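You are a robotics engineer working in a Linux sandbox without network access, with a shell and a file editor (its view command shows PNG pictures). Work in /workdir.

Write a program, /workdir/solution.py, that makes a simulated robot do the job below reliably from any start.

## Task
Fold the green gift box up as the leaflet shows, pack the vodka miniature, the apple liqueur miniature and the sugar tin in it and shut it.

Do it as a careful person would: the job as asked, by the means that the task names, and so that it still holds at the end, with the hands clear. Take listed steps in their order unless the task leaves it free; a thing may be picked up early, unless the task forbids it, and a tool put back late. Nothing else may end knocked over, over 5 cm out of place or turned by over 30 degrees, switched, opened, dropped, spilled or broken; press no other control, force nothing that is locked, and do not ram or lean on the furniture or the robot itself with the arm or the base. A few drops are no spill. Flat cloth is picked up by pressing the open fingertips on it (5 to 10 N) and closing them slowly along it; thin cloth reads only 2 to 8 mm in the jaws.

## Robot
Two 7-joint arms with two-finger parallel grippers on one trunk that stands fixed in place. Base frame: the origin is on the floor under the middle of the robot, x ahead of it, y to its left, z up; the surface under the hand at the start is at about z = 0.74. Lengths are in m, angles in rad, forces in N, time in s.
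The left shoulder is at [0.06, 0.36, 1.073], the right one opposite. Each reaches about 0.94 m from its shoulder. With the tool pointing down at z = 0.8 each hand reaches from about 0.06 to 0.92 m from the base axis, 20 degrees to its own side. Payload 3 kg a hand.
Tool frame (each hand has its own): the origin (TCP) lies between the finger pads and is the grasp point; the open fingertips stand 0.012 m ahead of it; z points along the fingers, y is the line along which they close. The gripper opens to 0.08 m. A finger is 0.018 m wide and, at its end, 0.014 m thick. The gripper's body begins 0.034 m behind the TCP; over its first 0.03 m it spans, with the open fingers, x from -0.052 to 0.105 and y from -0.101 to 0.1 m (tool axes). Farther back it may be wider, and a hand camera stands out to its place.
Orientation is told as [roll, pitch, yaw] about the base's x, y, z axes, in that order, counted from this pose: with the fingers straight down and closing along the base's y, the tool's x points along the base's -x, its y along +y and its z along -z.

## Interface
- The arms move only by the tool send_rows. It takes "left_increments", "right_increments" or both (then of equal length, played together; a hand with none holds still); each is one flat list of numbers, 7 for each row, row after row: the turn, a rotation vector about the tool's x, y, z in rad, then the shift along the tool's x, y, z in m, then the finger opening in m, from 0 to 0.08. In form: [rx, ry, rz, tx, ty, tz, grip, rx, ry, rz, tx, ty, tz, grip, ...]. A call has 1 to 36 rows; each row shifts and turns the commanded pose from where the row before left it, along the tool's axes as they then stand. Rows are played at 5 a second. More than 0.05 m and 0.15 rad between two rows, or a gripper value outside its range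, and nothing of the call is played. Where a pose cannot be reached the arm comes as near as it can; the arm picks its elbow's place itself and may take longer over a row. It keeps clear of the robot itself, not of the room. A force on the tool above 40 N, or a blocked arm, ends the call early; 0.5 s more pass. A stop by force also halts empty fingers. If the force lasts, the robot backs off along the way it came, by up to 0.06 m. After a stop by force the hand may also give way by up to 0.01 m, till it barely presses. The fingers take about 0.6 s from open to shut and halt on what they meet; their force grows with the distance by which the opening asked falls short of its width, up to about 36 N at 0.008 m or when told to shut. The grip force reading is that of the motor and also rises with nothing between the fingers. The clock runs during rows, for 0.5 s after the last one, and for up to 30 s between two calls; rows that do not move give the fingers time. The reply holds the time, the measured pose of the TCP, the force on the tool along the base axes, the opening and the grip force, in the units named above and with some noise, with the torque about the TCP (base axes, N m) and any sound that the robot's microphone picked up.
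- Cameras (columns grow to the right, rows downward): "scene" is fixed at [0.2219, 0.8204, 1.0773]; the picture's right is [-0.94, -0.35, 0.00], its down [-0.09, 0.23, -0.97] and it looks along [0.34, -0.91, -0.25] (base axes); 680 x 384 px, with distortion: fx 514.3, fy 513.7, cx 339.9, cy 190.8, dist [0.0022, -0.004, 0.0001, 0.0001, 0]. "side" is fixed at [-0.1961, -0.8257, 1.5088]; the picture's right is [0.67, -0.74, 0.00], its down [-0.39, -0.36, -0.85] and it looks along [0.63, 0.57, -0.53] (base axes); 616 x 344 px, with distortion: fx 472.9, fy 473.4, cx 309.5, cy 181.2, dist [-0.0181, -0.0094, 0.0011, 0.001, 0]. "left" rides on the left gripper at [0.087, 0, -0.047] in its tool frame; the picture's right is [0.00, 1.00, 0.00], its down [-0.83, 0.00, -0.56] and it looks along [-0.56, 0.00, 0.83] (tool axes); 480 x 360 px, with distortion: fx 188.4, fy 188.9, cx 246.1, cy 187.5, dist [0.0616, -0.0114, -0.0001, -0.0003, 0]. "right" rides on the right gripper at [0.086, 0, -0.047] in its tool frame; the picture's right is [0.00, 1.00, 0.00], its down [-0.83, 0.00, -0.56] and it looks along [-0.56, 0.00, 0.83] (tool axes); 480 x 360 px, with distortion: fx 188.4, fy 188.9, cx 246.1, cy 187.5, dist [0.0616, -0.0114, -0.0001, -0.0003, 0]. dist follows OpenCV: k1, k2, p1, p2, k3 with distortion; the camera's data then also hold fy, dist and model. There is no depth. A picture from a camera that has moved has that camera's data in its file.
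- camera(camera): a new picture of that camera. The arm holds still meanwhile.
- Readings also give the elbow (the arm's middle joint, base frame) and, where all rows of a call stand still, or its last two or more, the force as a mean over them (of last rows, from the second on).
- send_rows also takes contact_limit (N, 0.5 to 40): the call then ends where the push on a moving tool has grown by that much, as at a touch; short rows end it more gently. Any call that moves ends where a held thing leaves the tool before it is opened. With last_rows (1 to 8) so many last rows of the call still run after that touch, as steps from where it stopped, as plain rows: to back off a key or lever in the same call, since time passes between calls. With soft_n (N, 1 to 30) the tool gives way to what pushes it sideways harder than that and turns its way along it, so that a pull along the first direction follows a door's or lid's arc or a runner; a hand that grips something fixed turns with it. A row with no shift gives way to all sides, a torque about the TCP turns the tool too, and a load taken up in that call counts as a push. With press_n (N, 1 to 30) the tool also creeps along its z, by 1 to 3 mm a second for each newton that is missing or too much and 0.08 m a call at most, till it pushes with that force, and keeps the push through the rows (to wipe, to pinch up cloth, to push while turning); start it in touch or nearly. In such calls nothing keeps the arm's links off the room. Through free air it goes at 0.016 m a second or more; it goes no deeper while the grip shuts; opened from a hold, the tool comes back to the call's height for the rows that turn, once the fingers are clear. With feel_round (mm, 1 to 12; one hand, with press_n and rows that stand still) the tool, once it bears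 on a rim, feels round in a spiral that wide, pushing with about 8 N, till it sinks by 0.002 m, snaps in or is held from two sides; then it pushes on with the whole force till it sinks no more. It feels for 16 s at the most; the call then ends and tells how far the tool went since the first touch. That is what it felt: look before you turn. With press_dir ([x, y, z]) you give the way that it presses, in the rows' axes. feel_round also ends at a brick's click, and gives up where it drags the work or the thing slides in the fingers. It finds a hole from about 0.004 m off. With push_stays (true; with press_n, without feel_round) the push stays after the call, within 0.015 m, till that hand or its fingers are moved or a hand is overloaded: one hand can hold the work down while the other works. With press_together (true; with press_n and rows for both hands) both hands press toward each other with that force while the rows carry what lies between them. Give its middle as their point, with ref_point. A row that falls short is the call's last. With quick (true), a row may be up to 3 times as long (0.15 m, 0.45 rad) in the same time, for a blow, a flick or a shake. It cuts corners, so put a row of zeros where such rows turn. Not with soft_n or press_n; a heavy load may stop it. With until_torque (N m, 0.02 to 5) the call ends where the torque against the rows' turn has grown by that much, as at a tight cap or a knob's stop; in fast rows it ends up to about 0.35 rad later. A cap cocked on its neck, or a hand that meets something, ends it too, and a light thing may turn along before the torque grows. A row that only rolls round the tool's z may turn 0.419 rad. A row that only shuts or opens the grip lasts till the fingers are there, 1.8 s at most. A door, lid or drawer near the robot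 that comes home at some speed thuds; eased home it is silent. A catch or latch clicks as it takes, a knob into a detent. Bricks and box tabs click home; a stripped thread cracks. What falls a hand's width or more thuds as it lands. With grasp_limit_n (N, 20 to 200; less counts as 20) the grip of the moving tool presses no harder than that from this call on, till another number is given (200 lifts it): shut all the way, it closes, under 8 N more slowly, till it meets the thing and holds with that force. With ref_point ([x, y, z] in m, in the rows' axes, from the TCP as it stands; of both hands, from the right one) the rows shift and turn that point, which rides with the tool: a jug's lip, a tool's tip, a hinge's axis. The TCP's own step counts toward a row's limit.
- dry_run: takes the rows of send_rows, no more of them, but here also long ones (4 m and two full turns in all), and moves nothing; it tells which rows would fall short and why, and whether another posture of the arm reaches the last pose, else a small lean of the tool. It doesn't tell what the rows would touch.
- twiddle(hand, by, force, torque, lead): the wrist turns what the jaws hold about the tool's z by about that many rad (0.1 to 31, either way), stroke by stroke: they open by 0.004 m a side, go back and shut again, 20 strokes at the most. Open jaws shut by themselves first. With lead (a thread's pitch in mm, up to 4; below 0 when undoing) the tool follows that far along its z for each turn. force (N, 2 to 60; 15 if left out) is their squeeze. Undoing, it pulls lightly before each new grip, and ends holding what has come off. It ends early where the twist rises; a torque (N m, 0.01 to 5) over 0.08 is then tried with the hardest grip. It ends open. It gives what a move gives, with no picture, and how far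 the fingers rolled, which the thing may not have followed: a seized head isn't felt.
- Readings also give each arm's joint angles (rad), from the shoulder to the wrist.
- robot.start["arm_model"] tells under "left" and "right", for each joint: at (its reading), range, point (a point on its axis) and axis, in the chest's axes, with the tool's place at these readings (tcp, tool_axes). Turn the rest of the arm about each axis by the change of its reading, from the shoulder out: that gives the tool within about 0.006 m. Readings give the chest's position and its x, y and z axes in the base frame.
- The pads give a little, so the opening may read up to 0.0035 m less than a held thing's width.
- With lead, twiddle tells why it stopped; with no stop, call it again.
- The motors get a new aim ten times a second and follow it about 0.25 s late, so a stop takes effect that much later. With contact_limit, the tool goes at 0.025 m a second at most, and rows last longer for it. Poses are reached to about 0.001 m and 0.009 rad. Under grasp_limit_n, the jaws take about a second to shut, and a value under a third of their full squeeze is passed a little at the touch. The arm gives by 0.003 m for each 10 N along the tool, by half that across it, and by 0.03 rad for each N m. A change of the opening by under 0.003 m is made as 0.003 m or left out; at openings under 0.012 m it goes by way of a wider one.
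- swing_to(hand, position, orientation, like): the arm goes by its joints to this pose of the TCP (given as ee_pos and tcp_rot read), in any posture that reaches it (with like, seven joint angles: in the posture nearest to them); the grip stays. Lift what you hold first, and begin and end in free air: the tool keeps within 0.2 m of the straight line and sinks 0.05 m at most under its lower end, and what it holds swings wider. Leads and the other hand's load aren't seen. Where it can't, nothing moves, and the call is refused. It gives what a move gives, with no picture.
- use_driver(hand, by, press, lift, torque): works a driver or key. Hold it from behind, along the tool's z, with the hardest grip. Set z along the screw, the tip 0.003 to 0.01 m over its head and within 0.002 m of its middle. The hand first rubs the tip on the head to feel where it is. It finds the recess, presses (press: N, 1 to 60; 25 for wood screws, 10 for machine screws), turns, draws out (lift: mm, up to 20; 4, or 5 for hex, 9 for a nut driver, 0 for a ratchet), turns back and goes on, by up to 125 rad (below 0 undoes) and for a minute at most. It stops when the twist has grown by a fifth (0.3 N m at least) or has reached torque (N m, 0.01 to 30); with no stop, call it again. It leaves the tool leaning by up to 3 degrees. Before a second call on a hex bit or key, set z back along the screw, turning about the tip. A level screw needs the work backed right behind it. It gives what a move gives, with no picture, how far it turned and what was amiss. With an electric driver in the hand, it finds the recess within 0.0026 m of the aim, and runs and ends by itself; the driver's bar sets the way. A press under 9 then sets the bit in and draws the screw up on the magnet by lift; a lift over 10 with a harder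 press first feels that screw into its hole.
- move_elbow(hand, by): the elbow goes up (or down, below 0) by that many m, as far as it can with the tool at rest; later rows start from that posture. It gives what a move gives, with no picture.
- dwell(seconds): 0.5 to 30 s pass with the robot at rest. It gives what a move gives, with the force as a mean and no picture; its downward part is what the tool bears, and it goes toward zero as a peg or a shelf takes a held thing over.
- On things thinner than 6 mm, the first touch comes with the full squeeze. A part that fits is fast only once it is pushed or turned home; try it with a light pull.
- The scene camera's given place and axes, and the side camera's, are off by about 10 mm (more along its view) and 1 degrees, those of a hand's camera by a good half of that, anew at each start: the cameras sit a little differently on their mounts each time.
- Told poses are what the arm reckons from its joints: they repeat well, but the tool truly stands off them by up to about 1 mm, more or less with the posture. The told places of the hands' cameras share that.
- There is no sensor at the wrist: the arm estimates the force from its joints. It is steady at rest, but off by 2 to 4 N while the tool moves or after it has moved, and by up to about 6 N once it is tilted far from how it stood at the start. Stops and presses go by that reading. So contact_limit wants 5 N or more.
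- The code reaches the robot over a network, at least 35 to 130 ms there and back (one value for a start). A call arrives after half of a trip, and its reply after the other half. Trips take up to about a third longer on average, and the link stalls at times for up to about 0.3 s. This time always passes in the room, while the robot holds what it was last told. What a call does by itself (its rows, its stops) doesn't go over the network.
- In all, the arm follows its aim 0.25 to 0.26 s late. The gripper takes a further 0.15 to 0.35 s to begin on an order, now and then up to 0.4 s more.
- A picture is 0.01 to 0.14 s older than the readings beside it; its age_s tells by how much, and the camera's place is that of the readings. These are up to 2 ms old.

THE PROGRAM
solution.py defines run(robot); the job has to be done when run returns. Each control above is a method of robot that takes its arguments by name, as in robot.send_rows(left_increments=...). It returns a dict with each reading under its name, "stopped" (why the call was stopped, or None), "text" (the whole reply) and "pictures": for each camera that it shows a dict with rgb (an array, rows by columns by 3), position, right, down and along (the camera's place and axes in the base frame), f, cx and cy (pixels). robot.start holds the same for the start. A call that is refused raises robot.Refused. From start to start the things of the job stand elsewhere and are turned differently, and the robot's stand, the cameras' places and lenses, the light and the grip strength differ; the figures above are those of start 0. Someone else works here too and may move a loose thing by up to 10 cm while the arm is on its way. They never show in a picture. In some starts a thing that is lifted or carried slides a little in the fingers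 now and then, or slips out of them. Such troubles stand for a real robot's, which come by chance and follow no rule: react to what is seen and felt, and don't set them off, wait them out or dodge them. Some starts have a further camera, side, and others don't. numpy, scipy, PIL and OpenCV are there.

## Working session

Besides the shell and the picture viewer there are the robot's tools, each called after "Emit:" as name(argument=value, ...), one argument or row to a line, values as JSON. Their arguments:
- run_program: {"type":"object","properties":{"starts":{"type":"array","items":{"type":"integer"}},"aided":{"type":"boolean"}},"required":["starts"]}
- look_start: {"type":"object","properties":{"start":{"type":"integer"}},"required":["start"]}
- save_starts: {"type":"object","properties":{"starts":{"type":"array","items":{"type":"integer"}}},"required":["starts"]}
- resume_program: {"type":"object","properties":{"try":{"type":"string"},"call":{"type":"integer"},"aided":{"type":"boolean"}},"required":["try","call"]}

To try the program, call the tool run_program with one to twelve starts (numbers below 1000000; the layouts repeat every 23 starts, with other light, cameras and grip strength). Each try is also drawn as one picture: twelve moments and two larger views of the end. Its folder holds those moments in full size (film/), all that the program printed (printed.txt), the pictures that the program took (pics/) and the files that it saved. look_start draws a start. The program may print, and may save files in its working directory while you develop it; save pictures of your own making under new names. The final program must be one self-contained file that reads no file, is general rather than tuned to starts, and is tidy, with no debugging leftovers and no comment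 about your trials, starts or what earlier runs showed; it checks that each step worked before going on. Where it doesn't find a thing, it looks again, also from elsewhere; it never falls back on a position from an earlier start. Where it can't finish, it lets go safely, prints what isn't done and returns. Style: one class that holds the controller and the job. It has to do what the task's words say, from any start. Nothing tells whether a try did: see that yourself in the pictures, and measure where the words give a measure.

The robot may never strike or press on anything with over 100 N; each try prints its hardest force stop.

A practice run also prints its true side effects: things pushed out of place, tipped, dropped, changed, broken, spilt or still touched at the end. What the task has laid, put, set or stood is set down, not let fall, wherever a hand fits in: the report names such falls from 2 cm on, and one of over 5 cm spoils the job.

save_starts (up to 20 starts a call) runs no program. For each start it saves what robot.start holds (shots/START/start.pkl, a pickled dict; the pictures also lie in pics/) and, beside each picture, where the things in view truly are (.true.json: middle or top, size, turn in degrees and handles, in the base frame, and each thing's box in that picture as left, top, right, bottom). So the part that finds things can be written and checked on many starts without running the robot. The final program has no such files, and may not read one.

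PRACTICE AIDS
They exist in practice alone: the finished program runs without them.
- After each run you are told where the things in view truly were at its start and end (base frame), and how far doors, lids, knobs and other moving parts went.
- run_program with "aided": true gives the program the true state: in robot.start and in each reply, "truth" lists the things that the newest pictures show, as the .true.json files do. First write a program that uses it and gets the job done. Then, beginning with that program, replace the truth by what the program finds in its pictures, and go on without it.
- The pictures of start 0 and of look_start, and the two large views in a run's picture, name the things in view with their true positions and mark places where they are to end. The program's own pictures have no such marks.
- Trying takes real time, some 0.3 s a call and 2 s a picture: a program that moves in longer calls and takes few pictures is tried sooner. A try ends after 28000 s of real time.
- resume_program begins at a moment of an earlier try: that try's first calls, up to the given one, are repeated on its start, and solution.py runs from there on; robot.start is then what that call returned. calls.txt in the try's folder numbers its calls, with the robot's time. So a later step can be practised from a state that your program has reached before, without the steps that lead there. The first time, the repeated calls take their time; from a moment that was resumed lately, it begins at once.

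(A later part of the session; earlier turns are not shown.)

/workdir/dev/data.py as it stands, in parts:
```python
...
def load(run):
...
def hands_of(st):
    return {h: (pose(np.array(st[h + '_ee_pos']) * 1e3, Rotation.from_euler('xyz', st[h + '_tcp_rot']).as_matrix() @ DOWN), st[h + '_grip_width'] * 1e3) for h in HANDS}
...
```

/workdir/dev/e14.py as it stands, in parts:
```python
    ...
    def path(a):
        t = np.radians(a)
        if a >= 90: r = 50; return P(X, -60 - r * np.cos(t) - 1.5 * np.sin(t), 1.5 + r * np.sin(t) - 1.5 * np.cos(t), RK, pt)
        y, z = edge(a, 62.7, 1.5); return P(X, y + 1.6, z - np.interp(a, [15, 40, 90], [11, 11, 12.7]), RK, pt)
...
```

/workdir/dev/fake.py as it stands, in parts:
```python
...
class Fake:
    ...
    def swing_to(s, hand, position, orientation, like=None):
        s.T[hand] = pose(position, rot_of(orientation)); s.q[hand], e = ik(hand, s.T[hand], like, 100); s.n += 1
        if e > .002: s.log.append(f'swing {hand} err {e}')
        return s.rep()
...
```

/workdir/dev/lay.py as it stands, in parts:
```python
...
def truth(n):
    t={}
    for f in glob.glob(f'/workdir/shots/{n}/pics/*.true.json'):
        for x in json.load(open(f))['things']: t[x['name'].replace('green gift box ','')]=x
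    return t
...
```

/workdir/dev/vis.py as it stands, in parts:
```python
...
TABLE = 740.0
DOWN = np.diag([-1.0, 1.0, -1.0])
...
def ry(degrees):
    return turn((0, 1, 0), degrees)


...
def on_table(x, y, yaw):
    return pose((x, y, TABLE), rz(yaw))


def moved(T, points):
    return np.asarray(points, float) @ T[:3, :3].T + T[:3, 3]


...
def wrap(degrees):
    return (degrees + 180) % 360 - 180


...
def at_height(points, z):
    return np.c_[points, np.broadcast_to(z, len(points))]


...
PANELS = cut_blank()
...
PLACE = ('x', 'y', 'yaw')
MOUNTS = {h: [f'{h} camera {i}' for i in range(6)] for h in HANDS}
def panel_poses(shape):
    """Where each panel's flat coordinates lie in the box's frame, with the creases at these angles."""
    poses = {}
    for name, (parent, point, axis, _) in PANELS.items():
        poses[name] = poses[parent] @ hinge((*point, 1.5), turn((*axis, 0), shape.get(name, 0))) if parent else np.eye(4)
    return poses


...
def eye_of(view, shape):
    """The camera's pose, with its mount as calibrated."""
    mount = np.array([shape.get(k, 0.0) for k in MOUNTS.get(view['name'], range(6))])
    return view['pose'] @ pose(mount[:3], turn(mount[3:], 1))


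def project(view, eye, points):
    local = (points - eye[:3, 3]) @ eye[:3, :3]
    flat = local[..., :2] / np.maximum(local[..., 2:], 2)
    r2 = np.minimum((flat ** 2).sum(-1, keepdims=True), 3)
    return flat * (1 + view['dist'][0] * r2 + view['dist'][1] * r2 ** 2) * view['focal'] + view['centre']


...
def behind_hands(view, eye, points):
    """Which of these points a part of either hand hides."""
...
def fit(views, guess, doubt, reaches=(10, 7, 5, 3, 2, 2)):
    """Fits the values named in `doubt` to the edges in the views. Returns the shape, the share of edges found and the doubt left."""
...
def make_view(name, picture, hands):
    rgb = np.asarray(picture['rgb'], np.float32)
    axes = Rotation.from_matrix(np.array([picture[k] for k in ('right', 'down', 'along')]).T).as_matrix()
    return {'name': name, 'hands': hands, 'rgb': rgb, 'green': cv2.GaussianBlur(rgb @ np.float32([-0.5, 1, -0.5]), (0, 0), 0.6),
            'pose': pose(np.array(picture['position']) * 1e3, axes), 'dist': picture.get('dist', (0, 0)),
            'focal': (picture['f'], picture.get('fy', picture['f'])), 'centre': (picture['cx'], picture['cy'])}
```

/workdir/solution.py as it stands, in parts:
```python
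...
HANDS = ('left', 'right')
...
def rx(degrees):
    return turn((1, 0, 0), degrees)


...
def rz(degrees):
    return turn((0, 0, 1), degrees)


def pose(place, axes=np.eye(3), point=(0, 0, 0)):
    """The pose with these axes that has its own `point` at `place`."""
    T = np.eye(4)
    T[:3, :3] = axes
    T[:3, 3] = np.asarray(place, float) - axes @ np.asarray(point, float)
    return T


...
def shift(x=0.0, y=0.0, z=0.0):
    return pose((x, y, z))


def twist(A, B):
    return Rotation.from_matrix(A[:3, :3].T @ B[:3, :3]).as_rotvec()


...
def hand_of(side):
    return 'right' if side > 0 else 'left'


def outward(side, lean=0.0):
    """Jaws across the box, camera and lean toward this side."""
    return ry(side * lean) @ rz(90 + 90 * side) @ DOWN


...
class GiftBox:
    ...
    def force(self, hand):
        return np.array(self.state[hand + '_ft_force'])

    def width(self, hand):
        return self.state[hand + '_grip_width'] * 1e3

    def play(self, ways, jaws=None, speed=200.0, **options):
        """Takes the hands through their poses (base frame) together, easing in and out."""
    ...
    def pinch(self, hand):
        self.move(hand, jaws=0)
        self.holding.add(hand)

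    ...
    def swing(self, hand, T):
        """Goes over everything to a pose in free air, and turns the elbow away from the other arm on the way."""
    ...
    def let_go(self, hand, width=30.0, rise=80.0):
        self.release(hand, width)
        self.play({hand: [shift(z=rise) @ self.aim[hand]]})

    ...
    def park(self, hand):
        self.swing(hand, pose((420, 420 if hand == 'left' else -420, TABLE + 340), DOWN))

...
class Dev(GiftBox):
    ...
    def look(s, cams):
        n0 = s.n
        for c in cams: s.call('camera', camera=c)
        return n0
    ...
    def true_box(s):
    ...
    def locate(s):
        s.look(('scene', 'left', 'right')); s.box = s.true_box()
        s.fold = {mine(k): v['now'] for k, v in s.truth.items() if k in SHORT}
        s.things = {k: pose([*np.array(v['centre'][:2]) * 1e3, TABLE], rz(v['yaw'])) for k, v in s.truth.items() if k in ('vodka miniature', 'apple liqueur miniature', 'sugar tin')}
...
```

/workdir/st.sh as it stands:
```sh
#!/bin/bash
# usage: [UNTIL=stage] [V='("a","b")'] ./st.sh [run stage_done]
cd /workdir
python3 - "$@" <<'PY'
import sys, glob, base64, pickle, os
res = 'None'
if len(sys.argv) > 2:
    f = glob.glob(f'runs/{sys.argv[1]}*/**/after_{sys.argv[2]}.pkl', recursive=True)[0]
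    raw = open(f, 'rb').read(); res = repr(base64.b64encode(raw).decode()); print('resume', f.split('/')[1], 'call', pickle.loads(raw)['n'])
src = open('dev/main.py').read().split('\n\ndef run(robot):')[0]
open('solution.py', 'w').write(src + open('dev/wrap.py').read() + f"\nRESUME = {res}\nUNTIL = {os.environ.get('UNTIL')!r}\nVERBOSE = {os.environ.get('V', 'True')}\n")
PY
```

Emit:
run_program(
  starts=[9,4],
  aided=true,
)

```text
start 9: the program ran to its end; ended at 21 s after 14 calls; force stops 1, the hardest at 40 N; side effects: none; picture: runs/056_start9/film.png
truly, at the start (base frame, m): green gift box middle [0.415, 0.116, 0.741], turned -86.0 degrees; vodka miniature middle [0.359, -0.191, 0.75], turned 85.0 degrees; green gift box inside top [0.419, 0.116, 0.743], turned -86.0 degrees; apple liqueur miniature middle [0.572, -0.144, 0.75], turned 51.0 degrees; sugar tin middle [0.734, 0.337, 0.749], turned 168.0 degrees; green gift box left lid wing middle [0.592, 0.244, 0.741], turned to 0.0 degrees (shut 90.0, open 0.0); green gift box left back ear middle [0.498, 0.249, 0.741], turned to 0.0 degrees (shut 90.0, open 0.0); gift box leaflet middle [0.858, -0.023, 0.873], turned -96.0 degrees; green gift box lid middle [0.599, 0.129, 0.741], turned to -0.0 degrees (shut 90.0, open 0.0); green gift box back wall middle [0.508, 0.122, 0.741], turned to -0.0 degrees (shut 90.0, open 0.0); green gift box left outer wall middle [0.406, 0.25, 0.741], turned to 0.0 degrees (shut 90.0, open 0.0); green gift box left wall top middle [0.403, 0.285, 0.741], turned to 0.0 degrees (shut 90.0, open 0.0); green gift box right lid wing middle [0.609, 0.014, 0.741], turned to 0.0 degrees (shut 90.0, open 0.0); green gift box left inner wall middle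 [0.401, 0.319, 0.741], turned to 0.0 degrees (shut 90.0, open 0.0); green gift box tuck flap middle [0.687, 0.135, 0.741], turned to -0.0 degrees (shut 90.0, open 0.0); green gift box right back ear middle [0.516, -0.005, 0.741], turned to 0.0 degrees (shut 90.0, open 0.0)
truly, at the end (base frame, m): green gift box middle [0.415, 0.146, 0.742], turned -86.0 degrees; vodka miniature middle [0.359, -0.191, 0.75], turned 85.0 degrees; green gift box inside top [0.419, 0.146, 0.743], turned -86.0 degrees; apple liqueur miniature middle [0.572, -0.144, 0.75], turned 51.0 degrees; sugar tin middle [0.734, 0.337, 0.749], turned 168.0 degrees; green gift box right outer wall middle [0.423, 0.011, 0.742], turned to 0.0 degrees (shut 90.0, open 0.0); green gift box left outer wall middle [0.406, 0.281, 0.741], turned to -0.0 degrees (shut 90.0, open 0.0); green gift box left wall top middle [0.404, 0.315, 0.741], turned to 0.0 degrees (shut 90.0, open 0.0); green gift box right wall top middle [0.425, -0.024, 0.742], turned to 0.0 degrees (shut 90.0, open 0.0); green gift box left back ear middle [0.498, 0.279, 0.742], turned to 0.0 degrees (shut 90.0, open 0.0); green gift box right back ear middle [0.514, 0.024, 0.742], turned to 0.0 degrees (shut 90.0, open 0.0); green gift box left inner wall middle [0.402, 0.35, 0.742], turned to 0.0 degrees (shut 90.0, open 0.0); green gift box right inner wall middle [0.427, -0.058, 0.742], turned to 0.0 degrees (shut 90.0, open 0.0); green gift box right front ear middle [0.331, 0.013, 0.742], turned to 0.0 degrees (shut 90.0, open 0.0); green gift box left front ear middle [0.315, 0.267, 0.742], turned to 0.0 degrees (shut 90.0, open 0.0); green gift box back wall middle [0.508, 0.152, 0.742], turned to -0.0 degrees (shut 90.0, open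 0.0)
truly, parts that move: green gift box left lid wing turns from 90 (shut) to 0 (open) degrees: 0 at the start, 0 to 0 on the way, 0 at the end; green gift box left back ear turns from 90 (shut) to 0 (open) degrees: 0 at the start, 0 to 0 on the way, 0 at the end; green gift box lid turns from 90 (shut) to 0 (open) degrees: -0 at the start, -0 to -0 on the way, -0 at the end; green gift box back wall turns from 90 (shut) to 0 (open) degrees: -0 at the start, -0 to -0 on the way, -0 at the end; green gift box left outer wall turns from 90 (shut) to 0 (open) degrees: 0 at the start, 0 to 0 on the way, -0 at the end; green gift box left wall top turns from 90 (shut) to 0 (open) degrees: 0 at the start, 0 to 0 on the way, 0 at the end; green gift box right lid wing turns from 90 (shut) to 0 (open) degrees: 0 at the start, 0 to 0 on the way, 0 at the end; green gift box left inner wall turns from 90 (shut) to 0 (open) degrees: 0 at the start, 0 to 0 on the way, 0 at the end
(0, 50) 0 1 40 -> [ 0.  39.8] -0.7 [-0.1 -0.2  5.6] [-1.5 -2.9  6.2] [ 0.9 -4.1  5.7] [ 0.5 -3.6  6.4]
stopped in row 3 (left hand): the force on the tool passed its limit at 40 N (the readings are from after the stop); the commanded pose is now the measured one

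start 4: the program ran to its end; ended at 13 s after 8 calls; force stops 1, the hardest at 40 N; side effects: gift box is still touched; gift box right side is still touched; gift box left side is still touched; picture: runs/056_start4/film.png
truly, at the start (base frame, m): green gift box middle [0.407, 0.105, 0.741], turned -87.0 degrees; vodka miniature middle [0.429, -0.182, 0.75], turned -177.0 degrees; green gift box inside top [0.411, 0.105, 0.743], turned -87.0 degrees; apple liqueur miniature middle [0.607, -0.109, 0.75], turned -50.0 degrees; sugar tin middle [0.519, 0.509, 0.749], turned 130.0 degrees; green gift box left inner wall middle [0.397, 0.309, 0.741], turned to 0.0 degrees (shut 90.0, open 0.0); green gift box left wall top middle [0.399, 0.274, 0.741], turned to 0.0 degrees (shut 90.0, open 0.0); green gift box left outer wall middle [0.4, 0.24, 0.741], turned to 0.0 degrees (shut 90.0, open 0.0); green gift box left back ear middle [0.492, 0.237, 0.741], turned to 0.0 degrees (shut 90.0, open 0.0); green gift box left front ear middle [0.309, 0.227, 0.741], turned to -0.0 degrees (shut 90.0, open 0.0); green gift box left lid wing middle [0.586, 0.23, 0.741], turned to 0.0 degrees (shut 90.0, open 0.0); green gift box right lid wing middle [0.598, -0.001, 0.741], turned to 0.0 degrees (shut 90.0, open 0.0); green gift box right back ear middle [0.505, -0.018, 0.741], turned to 0.0 degrees (shut 90.0, open 0.0); green gift box right inner wall middle [0.418, -0.099, 0.741], turned to 0.0 degrees (shut 90.0, open 0.0); green gift box back wall middle [0.5, 0.11, 0.741], turned to -0.0 degrees (shut 90.0, open 0.0); green gift box right wall top middle [0.416, -0.065, 0.741], turned to 0.0 degrees (shut 90.0, open 0.0)
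truly, at the end (base frame, m): green gift box middle [0.407, 0.118, 0.742], turned -87.0 degrees; vodka miniature middle [0.429, -0.182, 0.75], turned -177.0 degrees; green gift box inside top [0.411, 0.118, 0.743], turned -87.0 degrees; apple liqueur miniature middle [0.607, -0.109, 0.75], turned -50.0 degrees; sugar tin middle [0.519, 0.509, 0.749], turned 130.0 degrees; green gift box right outer wall middle [0.413, -0.017, 0.741], turned to -0.0 degrees (shut 90.0, open 0.0); green gift box left outer wall middle [0.401, 0.253, 0.742], turned to 0.0 degrees (shut 90.0, open 0.0); green gift box right wall top middle [0.415, -0.052, 0.741], turned to 0.0 degrees (shut 90.0, open 0.0); green gift box left wall top middle [0.399, 0.287, 0.742], turned to 0.0 degrees (shut 90.0, open 0.0); green gift box left back ear middle [0.493, 0.249, 0.742], turned to 0.0 degrees (shut 90.0, open 0.0); green gift box right back ear middle [0.505, -0.005, 0.742], turned to 0.0 degrees (shut 90.0, open 0.0); green gift box right inner wall middle [0.417, -0.086, 0.742], turned to 0.0 degrees (shut 90.0, open 0.0); green gift box left inner wall middle [0.398, 0.322, 0.742], turned to 0.0 degrees (shut 90.0, open 0.0); green gift box right front ear middle [0.321, -0.014, 0.742], turned to 0.0 degrees (shut 90.0, open 0.0); green gift box left front ear middle [0.31, 0.241, 0.742], turned to 0.0 degrees (shut 90.0, open 0.0); green gift box back wall middle [0.5, 0.122, 0.741], turned to -0.0 degrees (shut 90.0, open 0.0)
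truly, parts that move: green gift box left inner wall turns from 90 (shut) to 0 (open) degrees: 0 at the start, 0 to 0 on the way, 0 at the end; green gift box left wall top turns from 90 (shut) to 0 (open) degrees: 0 at the start, 0 to 0 on the way, 0 at the end; green gift box left outer wall turns from 90 (shut) to 0 (open) degrees: 0 at the start, 0 to 0 on the way, 0 at the end; green gift box left back ear turns from 90 (shut) to 0 (open) degrees: 0 at the start, 0 to 0 on the way, 0 at the end; green gift box left front ear turns from 90 (shut) to 0 (open) degrees: -0 at the start, -0 to -0 on the way, 0 at the end; green gift box left lid wing turns from 90 (shut) to 0 (open) degrees: 0 at the start, 0 to 0 on the way, 0 at the end; green gift box right lid wing turns from 90 (shut) to 0 (open) degrees: 0 at the start, 0 to 0 on the way, 0 at the end; green gift box right back ear turns from 90 (shut) to 0 (open) degrees: 0 at the start, 0 to 0 on the way, 0 at the end
stopped in row 4 (right hand): the force on the tool passed its limit at 40 N (the readings are from after the stop); the commanded pose is now the measured one
```

```bash
cd /workdir && cat > dev/x3.py <<'EOF'

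def run(robot):
    s = Dev(robot); s.locate()
    first = True
    for r, y0, tilt in ((135, 0, 4), (105, 35, 4), (135, 0, 0)):
      print('r', r, 'y', y0, 'tilt', tilt)
      def hands(frames, z): return {hand_of(side): [F @ pose((side * r, 0, z), outward(side, tilt) @ rx(tilt), (9, 14, 12)) for F in frames] for side in (-1, 1)}
      for d, a, z, v in (((0, 60), 0, 1, 40), ((0, -60), 0, 1, 150), ((0, 60), 0, -1, 80), ((0, 0), 20, 1, 40), ((0, 0), -20, 1, 150), ((0, 0), 20, -1, 80), ((0, 0), -20, 2, 80), ((0, -60), 0, 2, 80)):
        B = s.box; hub = (B @ (0, y0, 0, 1))[:3]; yaw = np.degrees(np.arctan2(B[1, 0], B[0, 0]))
        fr = [pose(hub + t * np.r_[d, 0], rz(yaw + t * a)) for t in np.linspace(0, 1, 5)]
        if first:
            for h, w in hands(fr[:1], 200).items(): s.swing(h, w[0])
            first = False
        s.play(hands(fr[:1], 8), {h: 0 for h in HANDS})
        try:
            s.play(hands(fr[:1], z), speed=15); f0 = [s.force(h)[2] for h in HANDS]
            s.play(hands(fr[1:], z), speed=v); f1 = [s.force(h) for h in HANDS]
        except Trouble as e: print(str(e)[:90])
        s.play({h: [shift(z=50) @ s.aim[h]] for h in HANDS})
        s.look(('left', 'scene')); s.box = s.true_box()
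        print(d, a, z, v, '->', (s.box @ (0, y0, 0, 1))[:2] - hub[:2], np.degrees(twist(B, s.box)[2]).round(1), *f0, *f1)
EOF
./st.sh && cat dev/x3.py >> solution.py && python3 dev/fake.py 9 4
```

```text
9 calls 149 t 205


4 calls 149 t 205
```

Emit:
run_program(
  starts=[9,4],
  aided=true,
)

```text
start 9: the program ran to its end; ended at 212 s after 148 calls; force stops 3, the hardest at 40 N; side effects: none; picture: runs/057_start9/film.png
truly, at the start (base frame, m): green gift box middle [0.415, 0.116, 0.741], turned -86.0 degrees; vodka miniature middle [0.359, -0.191, 0.75], turned 85.0 degrees; green gift box inside top [0.419, 0.116, 0.743], turned -86.0 degrees; apple liqueur miniature middle [0.572, -0.144, 0.75], turned 51.0 degrees; sugar tin middle [0.734, 0.337, 0.749], turned 168.0 degrees; green gift box left lid wing middle [0.592, 0.244, 0.741], turned to 0.0 degrees (shut 90.0, open 0.0); green gift box left back ear middle [0.498, 0.249, 0.741], turned to 0.0 degrees (shut 90.0, open 0.0); gift box leaflet middle [0.858, -0.023, 0.873], turned -96.0 degrees; green gift box lid middle [0.599, 0.129, 0.741], turned to -0.0 degrees (shut 90.0, open 0.0); green gift box back wall middle [0.508, 0.122, 0.741], turned to -0.0 degrees (shut 90.0, open 0.0); green gift box left outer wall middle [0.406, 0.25, 0.741], turned to 0.0 degrees (shut 90.0, open 0.0); green gift box left wall top middle [0.403, 0.285, 0.741], turned to 0.0 degrees (shut 90.0, open 0.0); green gift box right lid wing middle [0.609, 0.014, 0.741], turned to 0.0 degrees (shut 90.0, open 0.0); green gift box left inner wall middle [0.401, 0.319, 0.741], turned to 0.0 degrees (shut 90.0, open 0.0); green gift box tuck flap middle [0.687, 0.135, 0.741], turned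 to -0.0 degrees (shut 90.0, open 0.0); green gift box right back ear middle [0.516, -0.005, 0.741], turned to 0.0 degrees (shut 90.0, open 0.0)
truly, at the end (base frame, m): green gift box middle [0.385, 0.11, 0.742], turned -68.0 degrees; vodka miniature middle [0.359, -0.191, 0.75], turned 85.0 degrees; green gift box inside top [0.388, 0.112, 0.743], turned -68.0 degrees; apple liqueur miniature middle [0.572, -0.144, 0.75], turned 51.0 degrees; sugar tin middle [0.734, 0.337, 0.749], turned 168.0 degrees; green gift box right outer wall middle [0.435, -0.015, 0.742], turned to 0.0 degrees (shut 90.0, open 0.0); green gift box left outer wall middle [0.334, 0.235, 0.742], turned to -0.0 degrees (shut 90.0, open 0.0); green gift box right wall top middle [0.449, -0.047, 0.742], turned to 0.6 degrees (shut 90.0, open 0.0); green gift box left wall top middle [0.321, 0.268, 0.742], turned to 0.2 degrees (shut 90.0, open 0.0); green gift box right inner wall middle [0.461, -0.079, 0.742], turned to -0.0 degrees (shut 90.0, open 0.0); green gift box left front ear middle [0.252, 0.194, 0.742], turned to 0.0 degrees (shut 90.0, open 0.0); green gift box left inner wall middle [0.308, 0.299, 0.742], turned to 0.0 degrees (shut 90.0, open 0.0); green gift box right back ear middle [0.518, 0.027, 0.742], turned to 0.0 degrees (shut 90.0, open 0.0); green gift box right front ear middle [0.348, -0.042, 0.742], turned to 0.0 degrees (shut 90.0, open 0.0); green gift box left back ear middle [0.422, 0.263, 0.742], turned to 0.0 degrees (shut 90.0, open 0.0); green gift box front wall middle [0.299, 0.075, 0.742], turned to 0.0 degrees (shut 90.0, open 0.0)
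truly, parts that move: green gift box left lid wing turns from 90 (shut) to 0 (open) degrees: 0 at the start, 0 to 0 on the way, 0 at the end; green gift box left back ear turns from 90 (shut) to 0 (open) degrees: 0 at the start, 0 to 0 on the way, 0 at the end; green gift box lid turns from 90 (shut) to 0 (open) degrees: -0 at the start, -0 to -0 on the way, -0 at the end; green gift box back wall turns from 90 (shut) to 0 (open) degrees: -0 at the start, -0 to -0 on the way, -0 at the end; green gift box left outer wall turns from 90 (shut) to 0 (open) degrees: 0 at the start, 0 to 0 on the way, -0 at the end; green gift box left wall top turns from 90 (shut) to 0 (open) degrees: 0 at the start, 0 to 0.2 on the way, 0.2 at the end; green gift box right lid wing turns from 90 (shut) to 0 (open) degrees: 0 at the start, 0 to 0 on the way, 0 at the end; green gift box left inner wall turns from 90 (shut) to 0 (open) degrees: 0 at the start, 0 to 0 on the way, 0 at the end
r 135 y 0 tilt 4
(0, 60) 0 1 40 -> [ 0. 58.] -0.2 4.8 3.2 [ 0.6 -2.   2.2] [ 1.7 -1.2  2.8]
(0, -60) 0 1 150 -> [  1. -56.] 0.6 3.0 4.7 [1.2 1.1 2. ] [-1.2  2.1  3.3]
(0, 60) 0 -1 80 -> [ 0. 57.] -0.2 8.6 8.3 [ 0.9 -4.1  7.6] [ 1.2 -3.7  8.1]
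(0, 0) 20 1 40 -> [0. 0.] 18.6 4.6 3.3 [2.8 1.  1.6] [-0.8 -2.   4.1]
(0, 0) -20 1 150 -> [-1.  1.] -17.8 4.3 4.4 [-0.6  0.7  2.8] [2.  0.8 3.9]
(0, 0) 20 -1 80 -> [1. 0.] 18.1 8.5 5.8 [3.4 3.6 3.5] [-2.7 -1.7  7.3]
(0, 0) -20 2 80 -> [-17.  -2.] -9.2 0.3 2.6 [-0.9 -1.5  0. ] [-0.3  0.   1.6]
(0, -60) 0 2 80 -> [ -1. -41.] 0.9 -0.3 1.8 [ 0.3  1.2 -0.5] [0.  1.9 1.6]
r 105 y 35 tilt 4
(0, 60) 0 1 40 -> [ 0.1 53.4] -1.0 4.7 3.5 [ 0.2 -3.7  3.2] [-0.5 -1.4  4. ]
(0, -60) 0 1 150 -> [  1.  -49.1] -0.1 4.4 1.7 [0.3 1.5 0.7] [0.4 1.2 3. ]
(0, 60) 0 -1 80 -> [ 1.1 55.6] -0.6 7.3 6.9 [-0.1 -3.1  7.8] [ 1.7 -3.6  7.8]
(0, 0) 20 1 40 -> [2.9 1.4] 14.7 2.2 3.1 [0.8 1.5 2.9] [ 0.5 -0.8  5.1]
(0, 0) -20 1 150 -> [-7.3 -1. ] -12.3 3.9 3.0 [-1.5  0.7  3.7] [ 2.2 -0.6  5.1]
(0, 0) 20 -1 80 -> [ 1.6 -1.2] 17.6 9.9 7.7 [3.7 3.7 6.8] [-1.2 -2.6  6.6]
(0, 0) -20 2 80 -> [-10.   -1.8] -10.8 1.4 3.1 [-0.7 -0.3 -1.1] [1.7 0.1 2.5]
(0, -60) 0 2 80 -> [  3.3 -42.7] -1.2 2.4 2.7 [-0.8  1.4 -0.7] [-0.1  2.7  2.3]
r 135 y 0 tilt 0
(0, 60) 0 1 40 -> [ 0. 54.] -0.6 5.8 5.9 [ 0.1 -5.7 11.2] [ 1.  -3.1  6. ]
(0, -60) 0 1 150 -> [  1. -55.] 0.5 5.9 3.8 [0.8 2.2 5.2] [0.7 3.9 4.2]
stopped in row 4 (right hand): the force on the tool passed its limit at 40 N (the reading
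(0, 60) 0 -1 80 -> [ 1. 23.] -0.5 12.5 10.3 [0.8 2.2 5.2] [0.7 3.9 4.2]
(0, 0) 20 1 40 -> [-2.  0.] 17.7 9.4 4.7 [4.1 2.3 6.8] [-1.9 -1.4  5.7]
stopped in row 5 (left hand): the force on the tool passed its limit at 40 N (the readings
(0, 0) -20 1 150 -> [-3. -1.] -6.2 7.9 5.8 [4.1 2.3 6.8] [-1.9 -1.4  5.7]
stopped in row 4 (right hand): the force on the tool passed its limit at 40 N (the reading
(0, 0) 20 -1 80 -> [0. 0.] 0.0 7.9 5.8 [4.1 2.3 6.8] [-1.9 -1.4  5.7]
(0, 0) -20 2 80 -> [-9. -1.] -11.9 3.4 4.9 [-3.2 -1.4  4.5] [0.7 0.4 3.5]
(0, -60) 0 2 80 -> [  5. -54.] 2.2 4.3 2.8 [-0.8  2.3  5.5] [0.3 0.7 3.5]

start 4: the program ran to its end; ended at 210 s after 149 calls; force stops 2, the hardest at 60 N; side effects: none; picture: runs/057_start4/film.png
truly, at the start (base frame, m): green gift box middle [0.407, 0.105, 0.741], turned -87.0 degrees; vodka miniature middle [0.429, -0.182, 0.75], turned -177.0 degrees; green gift box inside top [0.411, 0.105, 0.743], turned -87.0 degrees; apple liqueur miniature middle [0.607, -0.109, 0.75], turned -50.0 degrees; sugar tin middle [0.519, 0.509, 0.749], turned 130.0 degrees; green gift box left inner wall middle [0.397, 0.309, 0.741], turned to 0.0 degrees (shut 90.0, open 0.0); green gift box left wall top middle [0.399, 0.274, 0.741], turned to 0.0 degrees (shut 90.0, open 0.0); green gift box left outer wall middle [0.4, 0.24, 0.741], turned to 0.0 degrees (shut 90.0, open 0.0); green gift box left back ear middle [0.492, 0.237, 0.741], turned to 0.0 degrees (shut 90.0, open 0.0); green gift box left front ear middle [0.309, 0.227, 0.741], turned to -0.0 degrees (shut 90.0, open 0.0); green gift box left lid wing middle [0.586, 0.23, 0.741], turned to 0.0 degrees (shut 90.0, open 0.0); green gift box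 right lid wing middle [0.598, -0.001, 0.741], turned to 0.0 degrees (shut 90.0, open 0.0); green gift box right back ear middle [0.505, -0.018, 0.741], turned to 0.0 degrees (shut 90.0, open 0.0); green gift box right inner wall middle [0.418, -0.099, 0.741], turned to 0.0 degrees (shut 90.0, open 0.0); green gift box back wall middle [0.5, 0.11, 0.741], turned to -0.0 degrees (shut 90.0, open 0.0); green gift box right wall top middle [0.416, -0.065, 0.741], turned to 0.0 degrees (shut 90.0, open 0.0)
truly, at the end (base frame, m): green gift box middle [0.412, 0.117, 0.742], turned -76.0 degrees; vodka miniature middle [0.429, -0.182, 0.75], turned -177.0 degrees; green gift box inside top [0.416, 0.118, 0.743], turned -76.0 degrees; apple liqueur miniature middle [0.607, -0.109, 0.75], turned -50.0 degrees; sugar tin middle [0.519, 0.509, 0.749], turned 130.0 degrees; green gift box right outer wall middle [0.445, -0.014, 0.742], turned to -0.0 degrees (shut 90.0, open 0.0); green gift box left outer wall middle [0.38, 0.248, 0.742], turned to -0.0 degrees (shut 90.0, open 0.0); green gift box right wall top middle [0.453, -0.048, 0.742], turned to 0.3 degrees (shut 90.0, open 0.0); green gift box left wall top middle [0.372, 0.282, 0.742], turned to 0.2 degrees (shut 90.0, open 0.0); green gift box right inner wall middle [0.461, -0.081, 0.742], turned to 0.0 degrees (shut 90.0, open 0.0); green gift box left front ear middle [0.293, 0.219, 0.742], turned to 0.1 degrees (shut 90.0, open 0.0); green gift box left inner wall middle [0.364, 0.315, 0.742], turned to 0.0 degrees (shut 90.0, open 0.0); green gift box right back ear middle [0.532, 0.015, 0.742], turned to 0.1 degrees (shut 90.0, open 0.0); green gift box right front ear middle [0.354, -0.028, 0.742], turned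 to 0.1 degrees (shut 90.0, open 0.0); green gift box left back ear middle [0.471, 0.263, 0.742], turned to 0.1 degrees (shut 90.0, open 0.0); green gift box front wall middle [0.322, 0.095, 0.742], turned to 0.0 degrees (shut 90.0, open 0.0)
truly, parts that move: green gift box left inner wall turns from 90 (shut) to 0 (open) degrees: 0 at the start, 0 to 0 on the way, 0 at the end; green gift box left wall top turns from 90 (shut) to 0 (open) degrees: 0 at the start, 0 to 0.2 on the way, 0.2 at the end; green gift box left outer wall turns from 90 (shut) to 0 (open) degrees: 0 at the start, 0 to 0 on the way, -0 at the end; green gift box left back ear turns from 90 (shut) to 0 (open) degrees: 0 at the start, 0 to 0.1 on the way, 0.1 at the end; green gift box left front ear turns from 90 (shut) to 0 (open) degrees: -0 at the start, -0 to 0.1 on the way, 0.1 at the end; green gift box left lid wing turns from 90 (shut) to 0 (open) degrees: 0 at the start, 0 to 0 on the way, 0 at the end; green gift box right lid wing turns from 90 (shut) to 0 (open) degrees: 0 at the start, 0 to 0.1 on the way, 0.1 at the end; green gift box right back ear turns from 90 (shut) to 0 (open) degrees: 0 at the start, 0 to 0.1 on the way, 0.1 at the end
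r 135 y 0 tilt 4
(0, 60) 0 1 40 -> [-1. 58.] -0.4 3.4 3.0 [1.3 0.6 4.9] [ 0.  -5.1  5.2]
(0, -60) 0 1 150 -> [  0. -57.] 0.3 5.9 3.7 [1.3 3.9 3. ] [0.3 1.2 2.6]
(0, 60) 0 -1 80 -> [ 0. 58.] -0.4 9.2 7.4 [ 1.4 -0.9  6.6] [ 0.1 -6.8  7.6]
(0, 0) 20 1 40 -> [0. 0.] 18.6 3.3 3.9 [2.7 1.1 3.8] [-2.6 -1.6  1.8]
(0, 0) -20 1 150 -> [1. 0.] -17.8 3.7 3.2 [0.2 0.5 4.6] [ 1.  -1.3  2.4]
(0, 0) 20 -1 80 -> [ 1. -1.] 18.1 8.5 6.6 [3.6 3.3 9.1] [-2.1 -4.6  7. ]
(0, 0) -20 2 80 -> [-4.  0.] -14.4 1.4 2.2 [-0.1 -0.5  2.9] [ 1.5 -1.6  3. ]
(0, -60) 0 2 80 -> [  1. -52.] 0.7 2.0 2.4 [0.6 3.6 3. ] [1.1 0.1 2.2]
r 105 y 35 tilt 4
(0, 60) 0 1 40 -> [ 0.1 54.6] -0.6 6.0 4.5 [ 0.2 -1.1  6.9] [ 0.7 -3.8  3.6]
(0, -60) 0 1 150 -> [  2.  -54.9] 0.1 6.0 4.9 [0.3 2.7 1.4] [-1.2  1.   3.3]
(0, 60) 0 -1 80 -> [ 0.  56.7] -0.5 9.2 8.3 [-1.3 -0.4  9.4] [ 0.7 -6.4  8.7]
(0, 0) 20 1 40 -> [1.4 0.8] 16.7 2.9 5.5 [1.6 4.3 6.1] [-2.5 -2.5  7.3]
(0, 0) -20 1 150 -> [-2.4  0.5] -16.1 4.9 5.5 [-1.8 -0.1  4.7] [ 3.2 -0.2  4.7]
(0, 0) 20 -1 80 -> [-0.   1.4] 17.8 9.8 9.2 [4.1 3.  7.3] [-2.3 -5.2  8.6]
(0, 0) -20 2 80 -> [-4.4 -0.7] -13.3 2.8 4.6 [-1.4  0.8  4. ] [ 1.7 -1.   5.2]
(0, -60) 0 2 80 -> [  2.1 -52.5] -0.8 1.3 5.2 [-0.1  2.7  3.7] [1.1 2.  3.6]
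r 135 y 0 tilt 0
(0, 60) 0 1 40 -> [ 0. 57.] -0.6 8.7 7.6 [ 0.  -1.8  9. ] [ 1.5 -6.3  8.8]
stopped in row 5 (left hand): the force on the tool passed its limit at 60 N (the readings
(0, -60) 0 1 150 -> [  1. -28.] 0.2 4.4 8.6 [ 0.  -1.8  9. ] [ 1.5 -6.3  8.8]
stopped in row 4 (right hand): the force on the tool passed its limit at 40 N (the reading
(0, 60) 0 -1 80 -> [ 1. 25.] -0.3 20.5 10.5 [ 0.  -1.8  9. ] [ 1.5 -6.3  8.8]
(0, 0) 20 1 40 -> [-2. -2.] 17.6 8.4 4.9 [ 4.9  3.5 13.2] [-3.1 -5.3  8.7]
(0, 0) -20 1 150 -> [4. 1.] -15.9 13.4 4.8 [-3.3  0.6 13. ] [2.7 0.2 3.8]
(0, 0) 20 -1 80 -> [-2.  0.] 17.3 21.0 9.6 [ 5.6  6.1 20.2] [-5.2 -4.9 11.6]
(0, 0) -20 2 80 -> [2. 1.] -16.9 9.3 4.7 [-3.2  0.5 10.5] [2.4 0.5 4.2]
(0, -60) 0 2 80 -> [  4. -52.] 1.5 9.8 3.5 [0.1 7.  9.1] [-1.4  0.   4.7]
```

```bash
cd /workdir
cat >> dev/vis.py <<'EOF'


def climb(score, start, strides, rounds=5):
    """Pattern search for the highest score."""
    best, strides = np.array(start, float), np.diag(np.array(strides, float))
    top = score(best)
    while rounds:
        value, trial = max(((score(t), t) for t in np.r_[best + strides, best - strides]), key=lambda pair: pair[0])
        if value > top:
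            top, best = value, trial
        else:
            strides, rounds = strides / 2, rounds - 1
    return top, best


def silhouette(size, polygons):
    mask = np.zeros(size, np.uint8)
    for polygon in polygons:
        cv2.fillPoly(mask, [np.int32(np.clip(polygon, -2000, 2000) * 16)], 1, shift=4)
    return mask


def is_green(view):
    return view['green'] > 0.2 * view['rgb'][..., 1] + 3


def search_box(views, shape):
    """The shape at the place where its silhouette covers the green in the views best."""
    outlines = [moved(T, at_height(PANELS[name][3], 1.5)) for name, T in panel_poses(shape).items()]
    points, cuts = np.concatenate(outlines), np.cumsum([len(o) for o in outlines])[:-1]
    eyes, gains = [eye_of(view, shape) for view in views], []
    for view, eye in zip(views, eyes):
        green = is_green(view)[::4, ::4]
        rays = (np.indices(green.shape)[::-1].reshape(2, -1).T * 4 - view['centre']) / view['focal']
        hidden = behind_hands(view, eye, moved(eye, at_height(rays, 1) * 300)).reshape(green.shape)
        gains.append(np.where(green, 1.0, -1.0 * ~hidden))

    def score(place):
        world = moved(on_table(*place), points)
        return sum((silhouette(gain.shape, np.split(project(view, eye, world) / 4, cuts)) * gain).sum() for view, eye, gain in zip(views, eyes, gains))

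    grid = [(x, y) for x in range(300, 750, 80) for y in range(-320, 450, 80)]
    starts = [max(((*p, yaw) for p in grid), key=score) for yaw in range(-270, 90, 30)]
    return dict(shape, **dict(zip(PLACE, max((climb(score, s, (32, 32, 12)) for s in starts), key=lambda pair: pair[0])[1])))
EOF
cat > /tmp/a.py <<'EOF'
import sys,time,os; sys.path.insert(0,'dev')
from data import *; from lay import truth
np.set_printoptions(precision=1,suppress=True,linewidth=200)
for n in sorted(int(d) for d in os.listdir('shots'))[::2]:
    st=pickle.load(open(f'shots/{n}/start.pkl','rb')); V=[make_view(h,st['pictures'][h],hands_of(st)) for h in HANDS]
    b=truth(n)['green gift box']; t=time.time(); g=search_box(V,{}); t=time.time()-t
    d={'x':10,'y':10,'yaw':3}; d.update({k:(6 if i<3 else .7) for h in HANDS for i,k in enumerate(MOUNTS[h])})
    s,q,sd=fit(V,g,d,(14,10,7,5,3,2))
    e=lambda s:np.array([s['x']-b['centre'][0]*1e3,s['y']-b['centre'][1]*1e3,wrap(s['yaw']-b['yaw'])])
    print(n,e(g),e(s),round(q,2),round(t,1),end=' | ')
EOF
python3 /tmp/a.py
cat > dev/x4.py <<'EOF'

def run(robot):
    s = Dev(robot); s.locate(); c = (s.box @ (0, 46, 0, 1))[:3]
    for k, (x, y, z) in enumerate(((420, 230, 380), (560, 300, 340))):
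        for side in (-1, 1): s.swing(hand_of(side), pose((x, -side * y, TABLE + z), ry(14) @ DOWN))
        s.tag = 'over'; s.look(HANDS)
    s.tag = 'cal'
    for dx, dy, z, yaw, lean in ((-70, 150, 150, 0, 0), (0, 190, 130, 90, 15), (0, 110, 70, 90, 0)):
        s.play({hand_of(side): [pose(c + (dx, -side * dy, z), rz(side * yaw) @ ry(-lean) @ DOWN)] for side in (-1, 1)})
        s.look(HANDS)
    s.things = {k: pose([*np.array(v['centre'][:2]) * 1e3, TABLE], rz(v['yaw'])) for k, v in s.truth.items() if k in ('vodka miniature', 'apple liqueur miniature', 'sugar tin')}
    s.park('left'); s.park('right')
    for name, thing in s.things.items():
        hand = 'left' if 'tin' in name else 'right'
        grips = [pose((0, -3, 18), rz(a) @ DOWN) for a in (90, -90)] if hand == 'right' else [pose((0, 0, 23), rz(a) @ DOWN) for a in range(0, 360, 15)]
        G = thing @ min(grips, key=lambda G: (thing @ G)[0, 0])
        s.swing(hand, shift(z=70) @ G); s.tag = 'above ' + name; s.look([hand])
        s.play({hand: [G]}, {hand: 72}); s.pinch(hand); s.play({hand: [shift(z=70) @ G]}); s.tag = 'held ' + name; s.look([hand]); print(name, s.width(hand))
        s.play({hand: [shift(z=1) @ G]}); s.let_go(hand, 80)
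EOF
./st.sh && cat dev/x4.py >> solution.py && python3 dev/fake.py 3 20 19 11 5 0
```

```text
0 [ 3. -7.  0.] [-4.1 -3.2  0.4] 0.8 0.5 | 2 [-6.   3.  -0.8] [-4.8 -1.2 -0.4] 0.86 0.5 | 4 [-7. -1.  0.] [-4.  -0.2 -0.3] 0.84 0.5 | 6 [ 2.   3.  -1.2] [ 7.8  0.1 -0.4] 0.8 0.6 | 8 [-7. -5.  1.] [-3.9 -2.7  0.3] 0.91 0.5 | 10 [-16.   2.  -3.] [-0.2 -1.  -0.2] 0.81 0.6 | 12 [-8.  -7.   0.2] [-3.8 -4.7 -0.1] 0.88 0.6 | 14 [-3.  -1.  -0.5] [-2.6 -2.5 -0.4] 0.89 0.6 | 16 [-7. -4.  0.] [-5.1 -4.  -0.3] 0.89 0.5 | 18 [-3.   1.   0.5] [-1.   1.8  0.1] 0.85 0.5 | 20 [-2.  -5.  -0.2] [ 0.7 -1.4 -0.1] 0.85 0.6 | 22 [-1.  1.  0.] [ 3.2  0.8 -0.6] 0.91 0.6 | 33 [ 0. -6.  0.] [-0.3 -3.9 -0.3] 0.84 0.6 | 43 [-14.   -5.   -0.2] [-7.3 -1.3  0.1] 0.84 0.6 | 46 [ 1. -3.  0.] [ 3.6 -1.8  0.7] 0.82 0.7 | 52 [4. 3. 1.] [ 2.5  1.3 -0.4] 0.81 0.6 | 59 [ 4.   0.  -0.5] [ 3.2 -2.5  0.5] 0.81 0.5 | 66 [-6.  3. -1.] [-2.1  0.3 -0.2] 0.8 0.7 | 72 [ -3.  -11.    1.5] [ 1.6 -5.9  0.3] 0.85 0.6 | 89 [-2.  -1.   0.5] [ 0.6 -0.8 -0. ] 0.77 0.6 | 
3 calls 55 t 56
   swing right err 0.01365406036427828
   call 26: reach err 20 near (657.2, 'body', 'body') low (122.0, 'right', 'body')
   call 34: reach err 5 near (669.9, 'body', 'l7') low (60.2, 'right', 'body')
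   call 35: reach err 8 near (655.0, 'body', 'body') low (139.0, 'right', 'body')

20 calls 55 t 56


19 calls 55 t 56


11 calls 55 t 56


5 calls 55 t 56


0 calls 55 t 56
```

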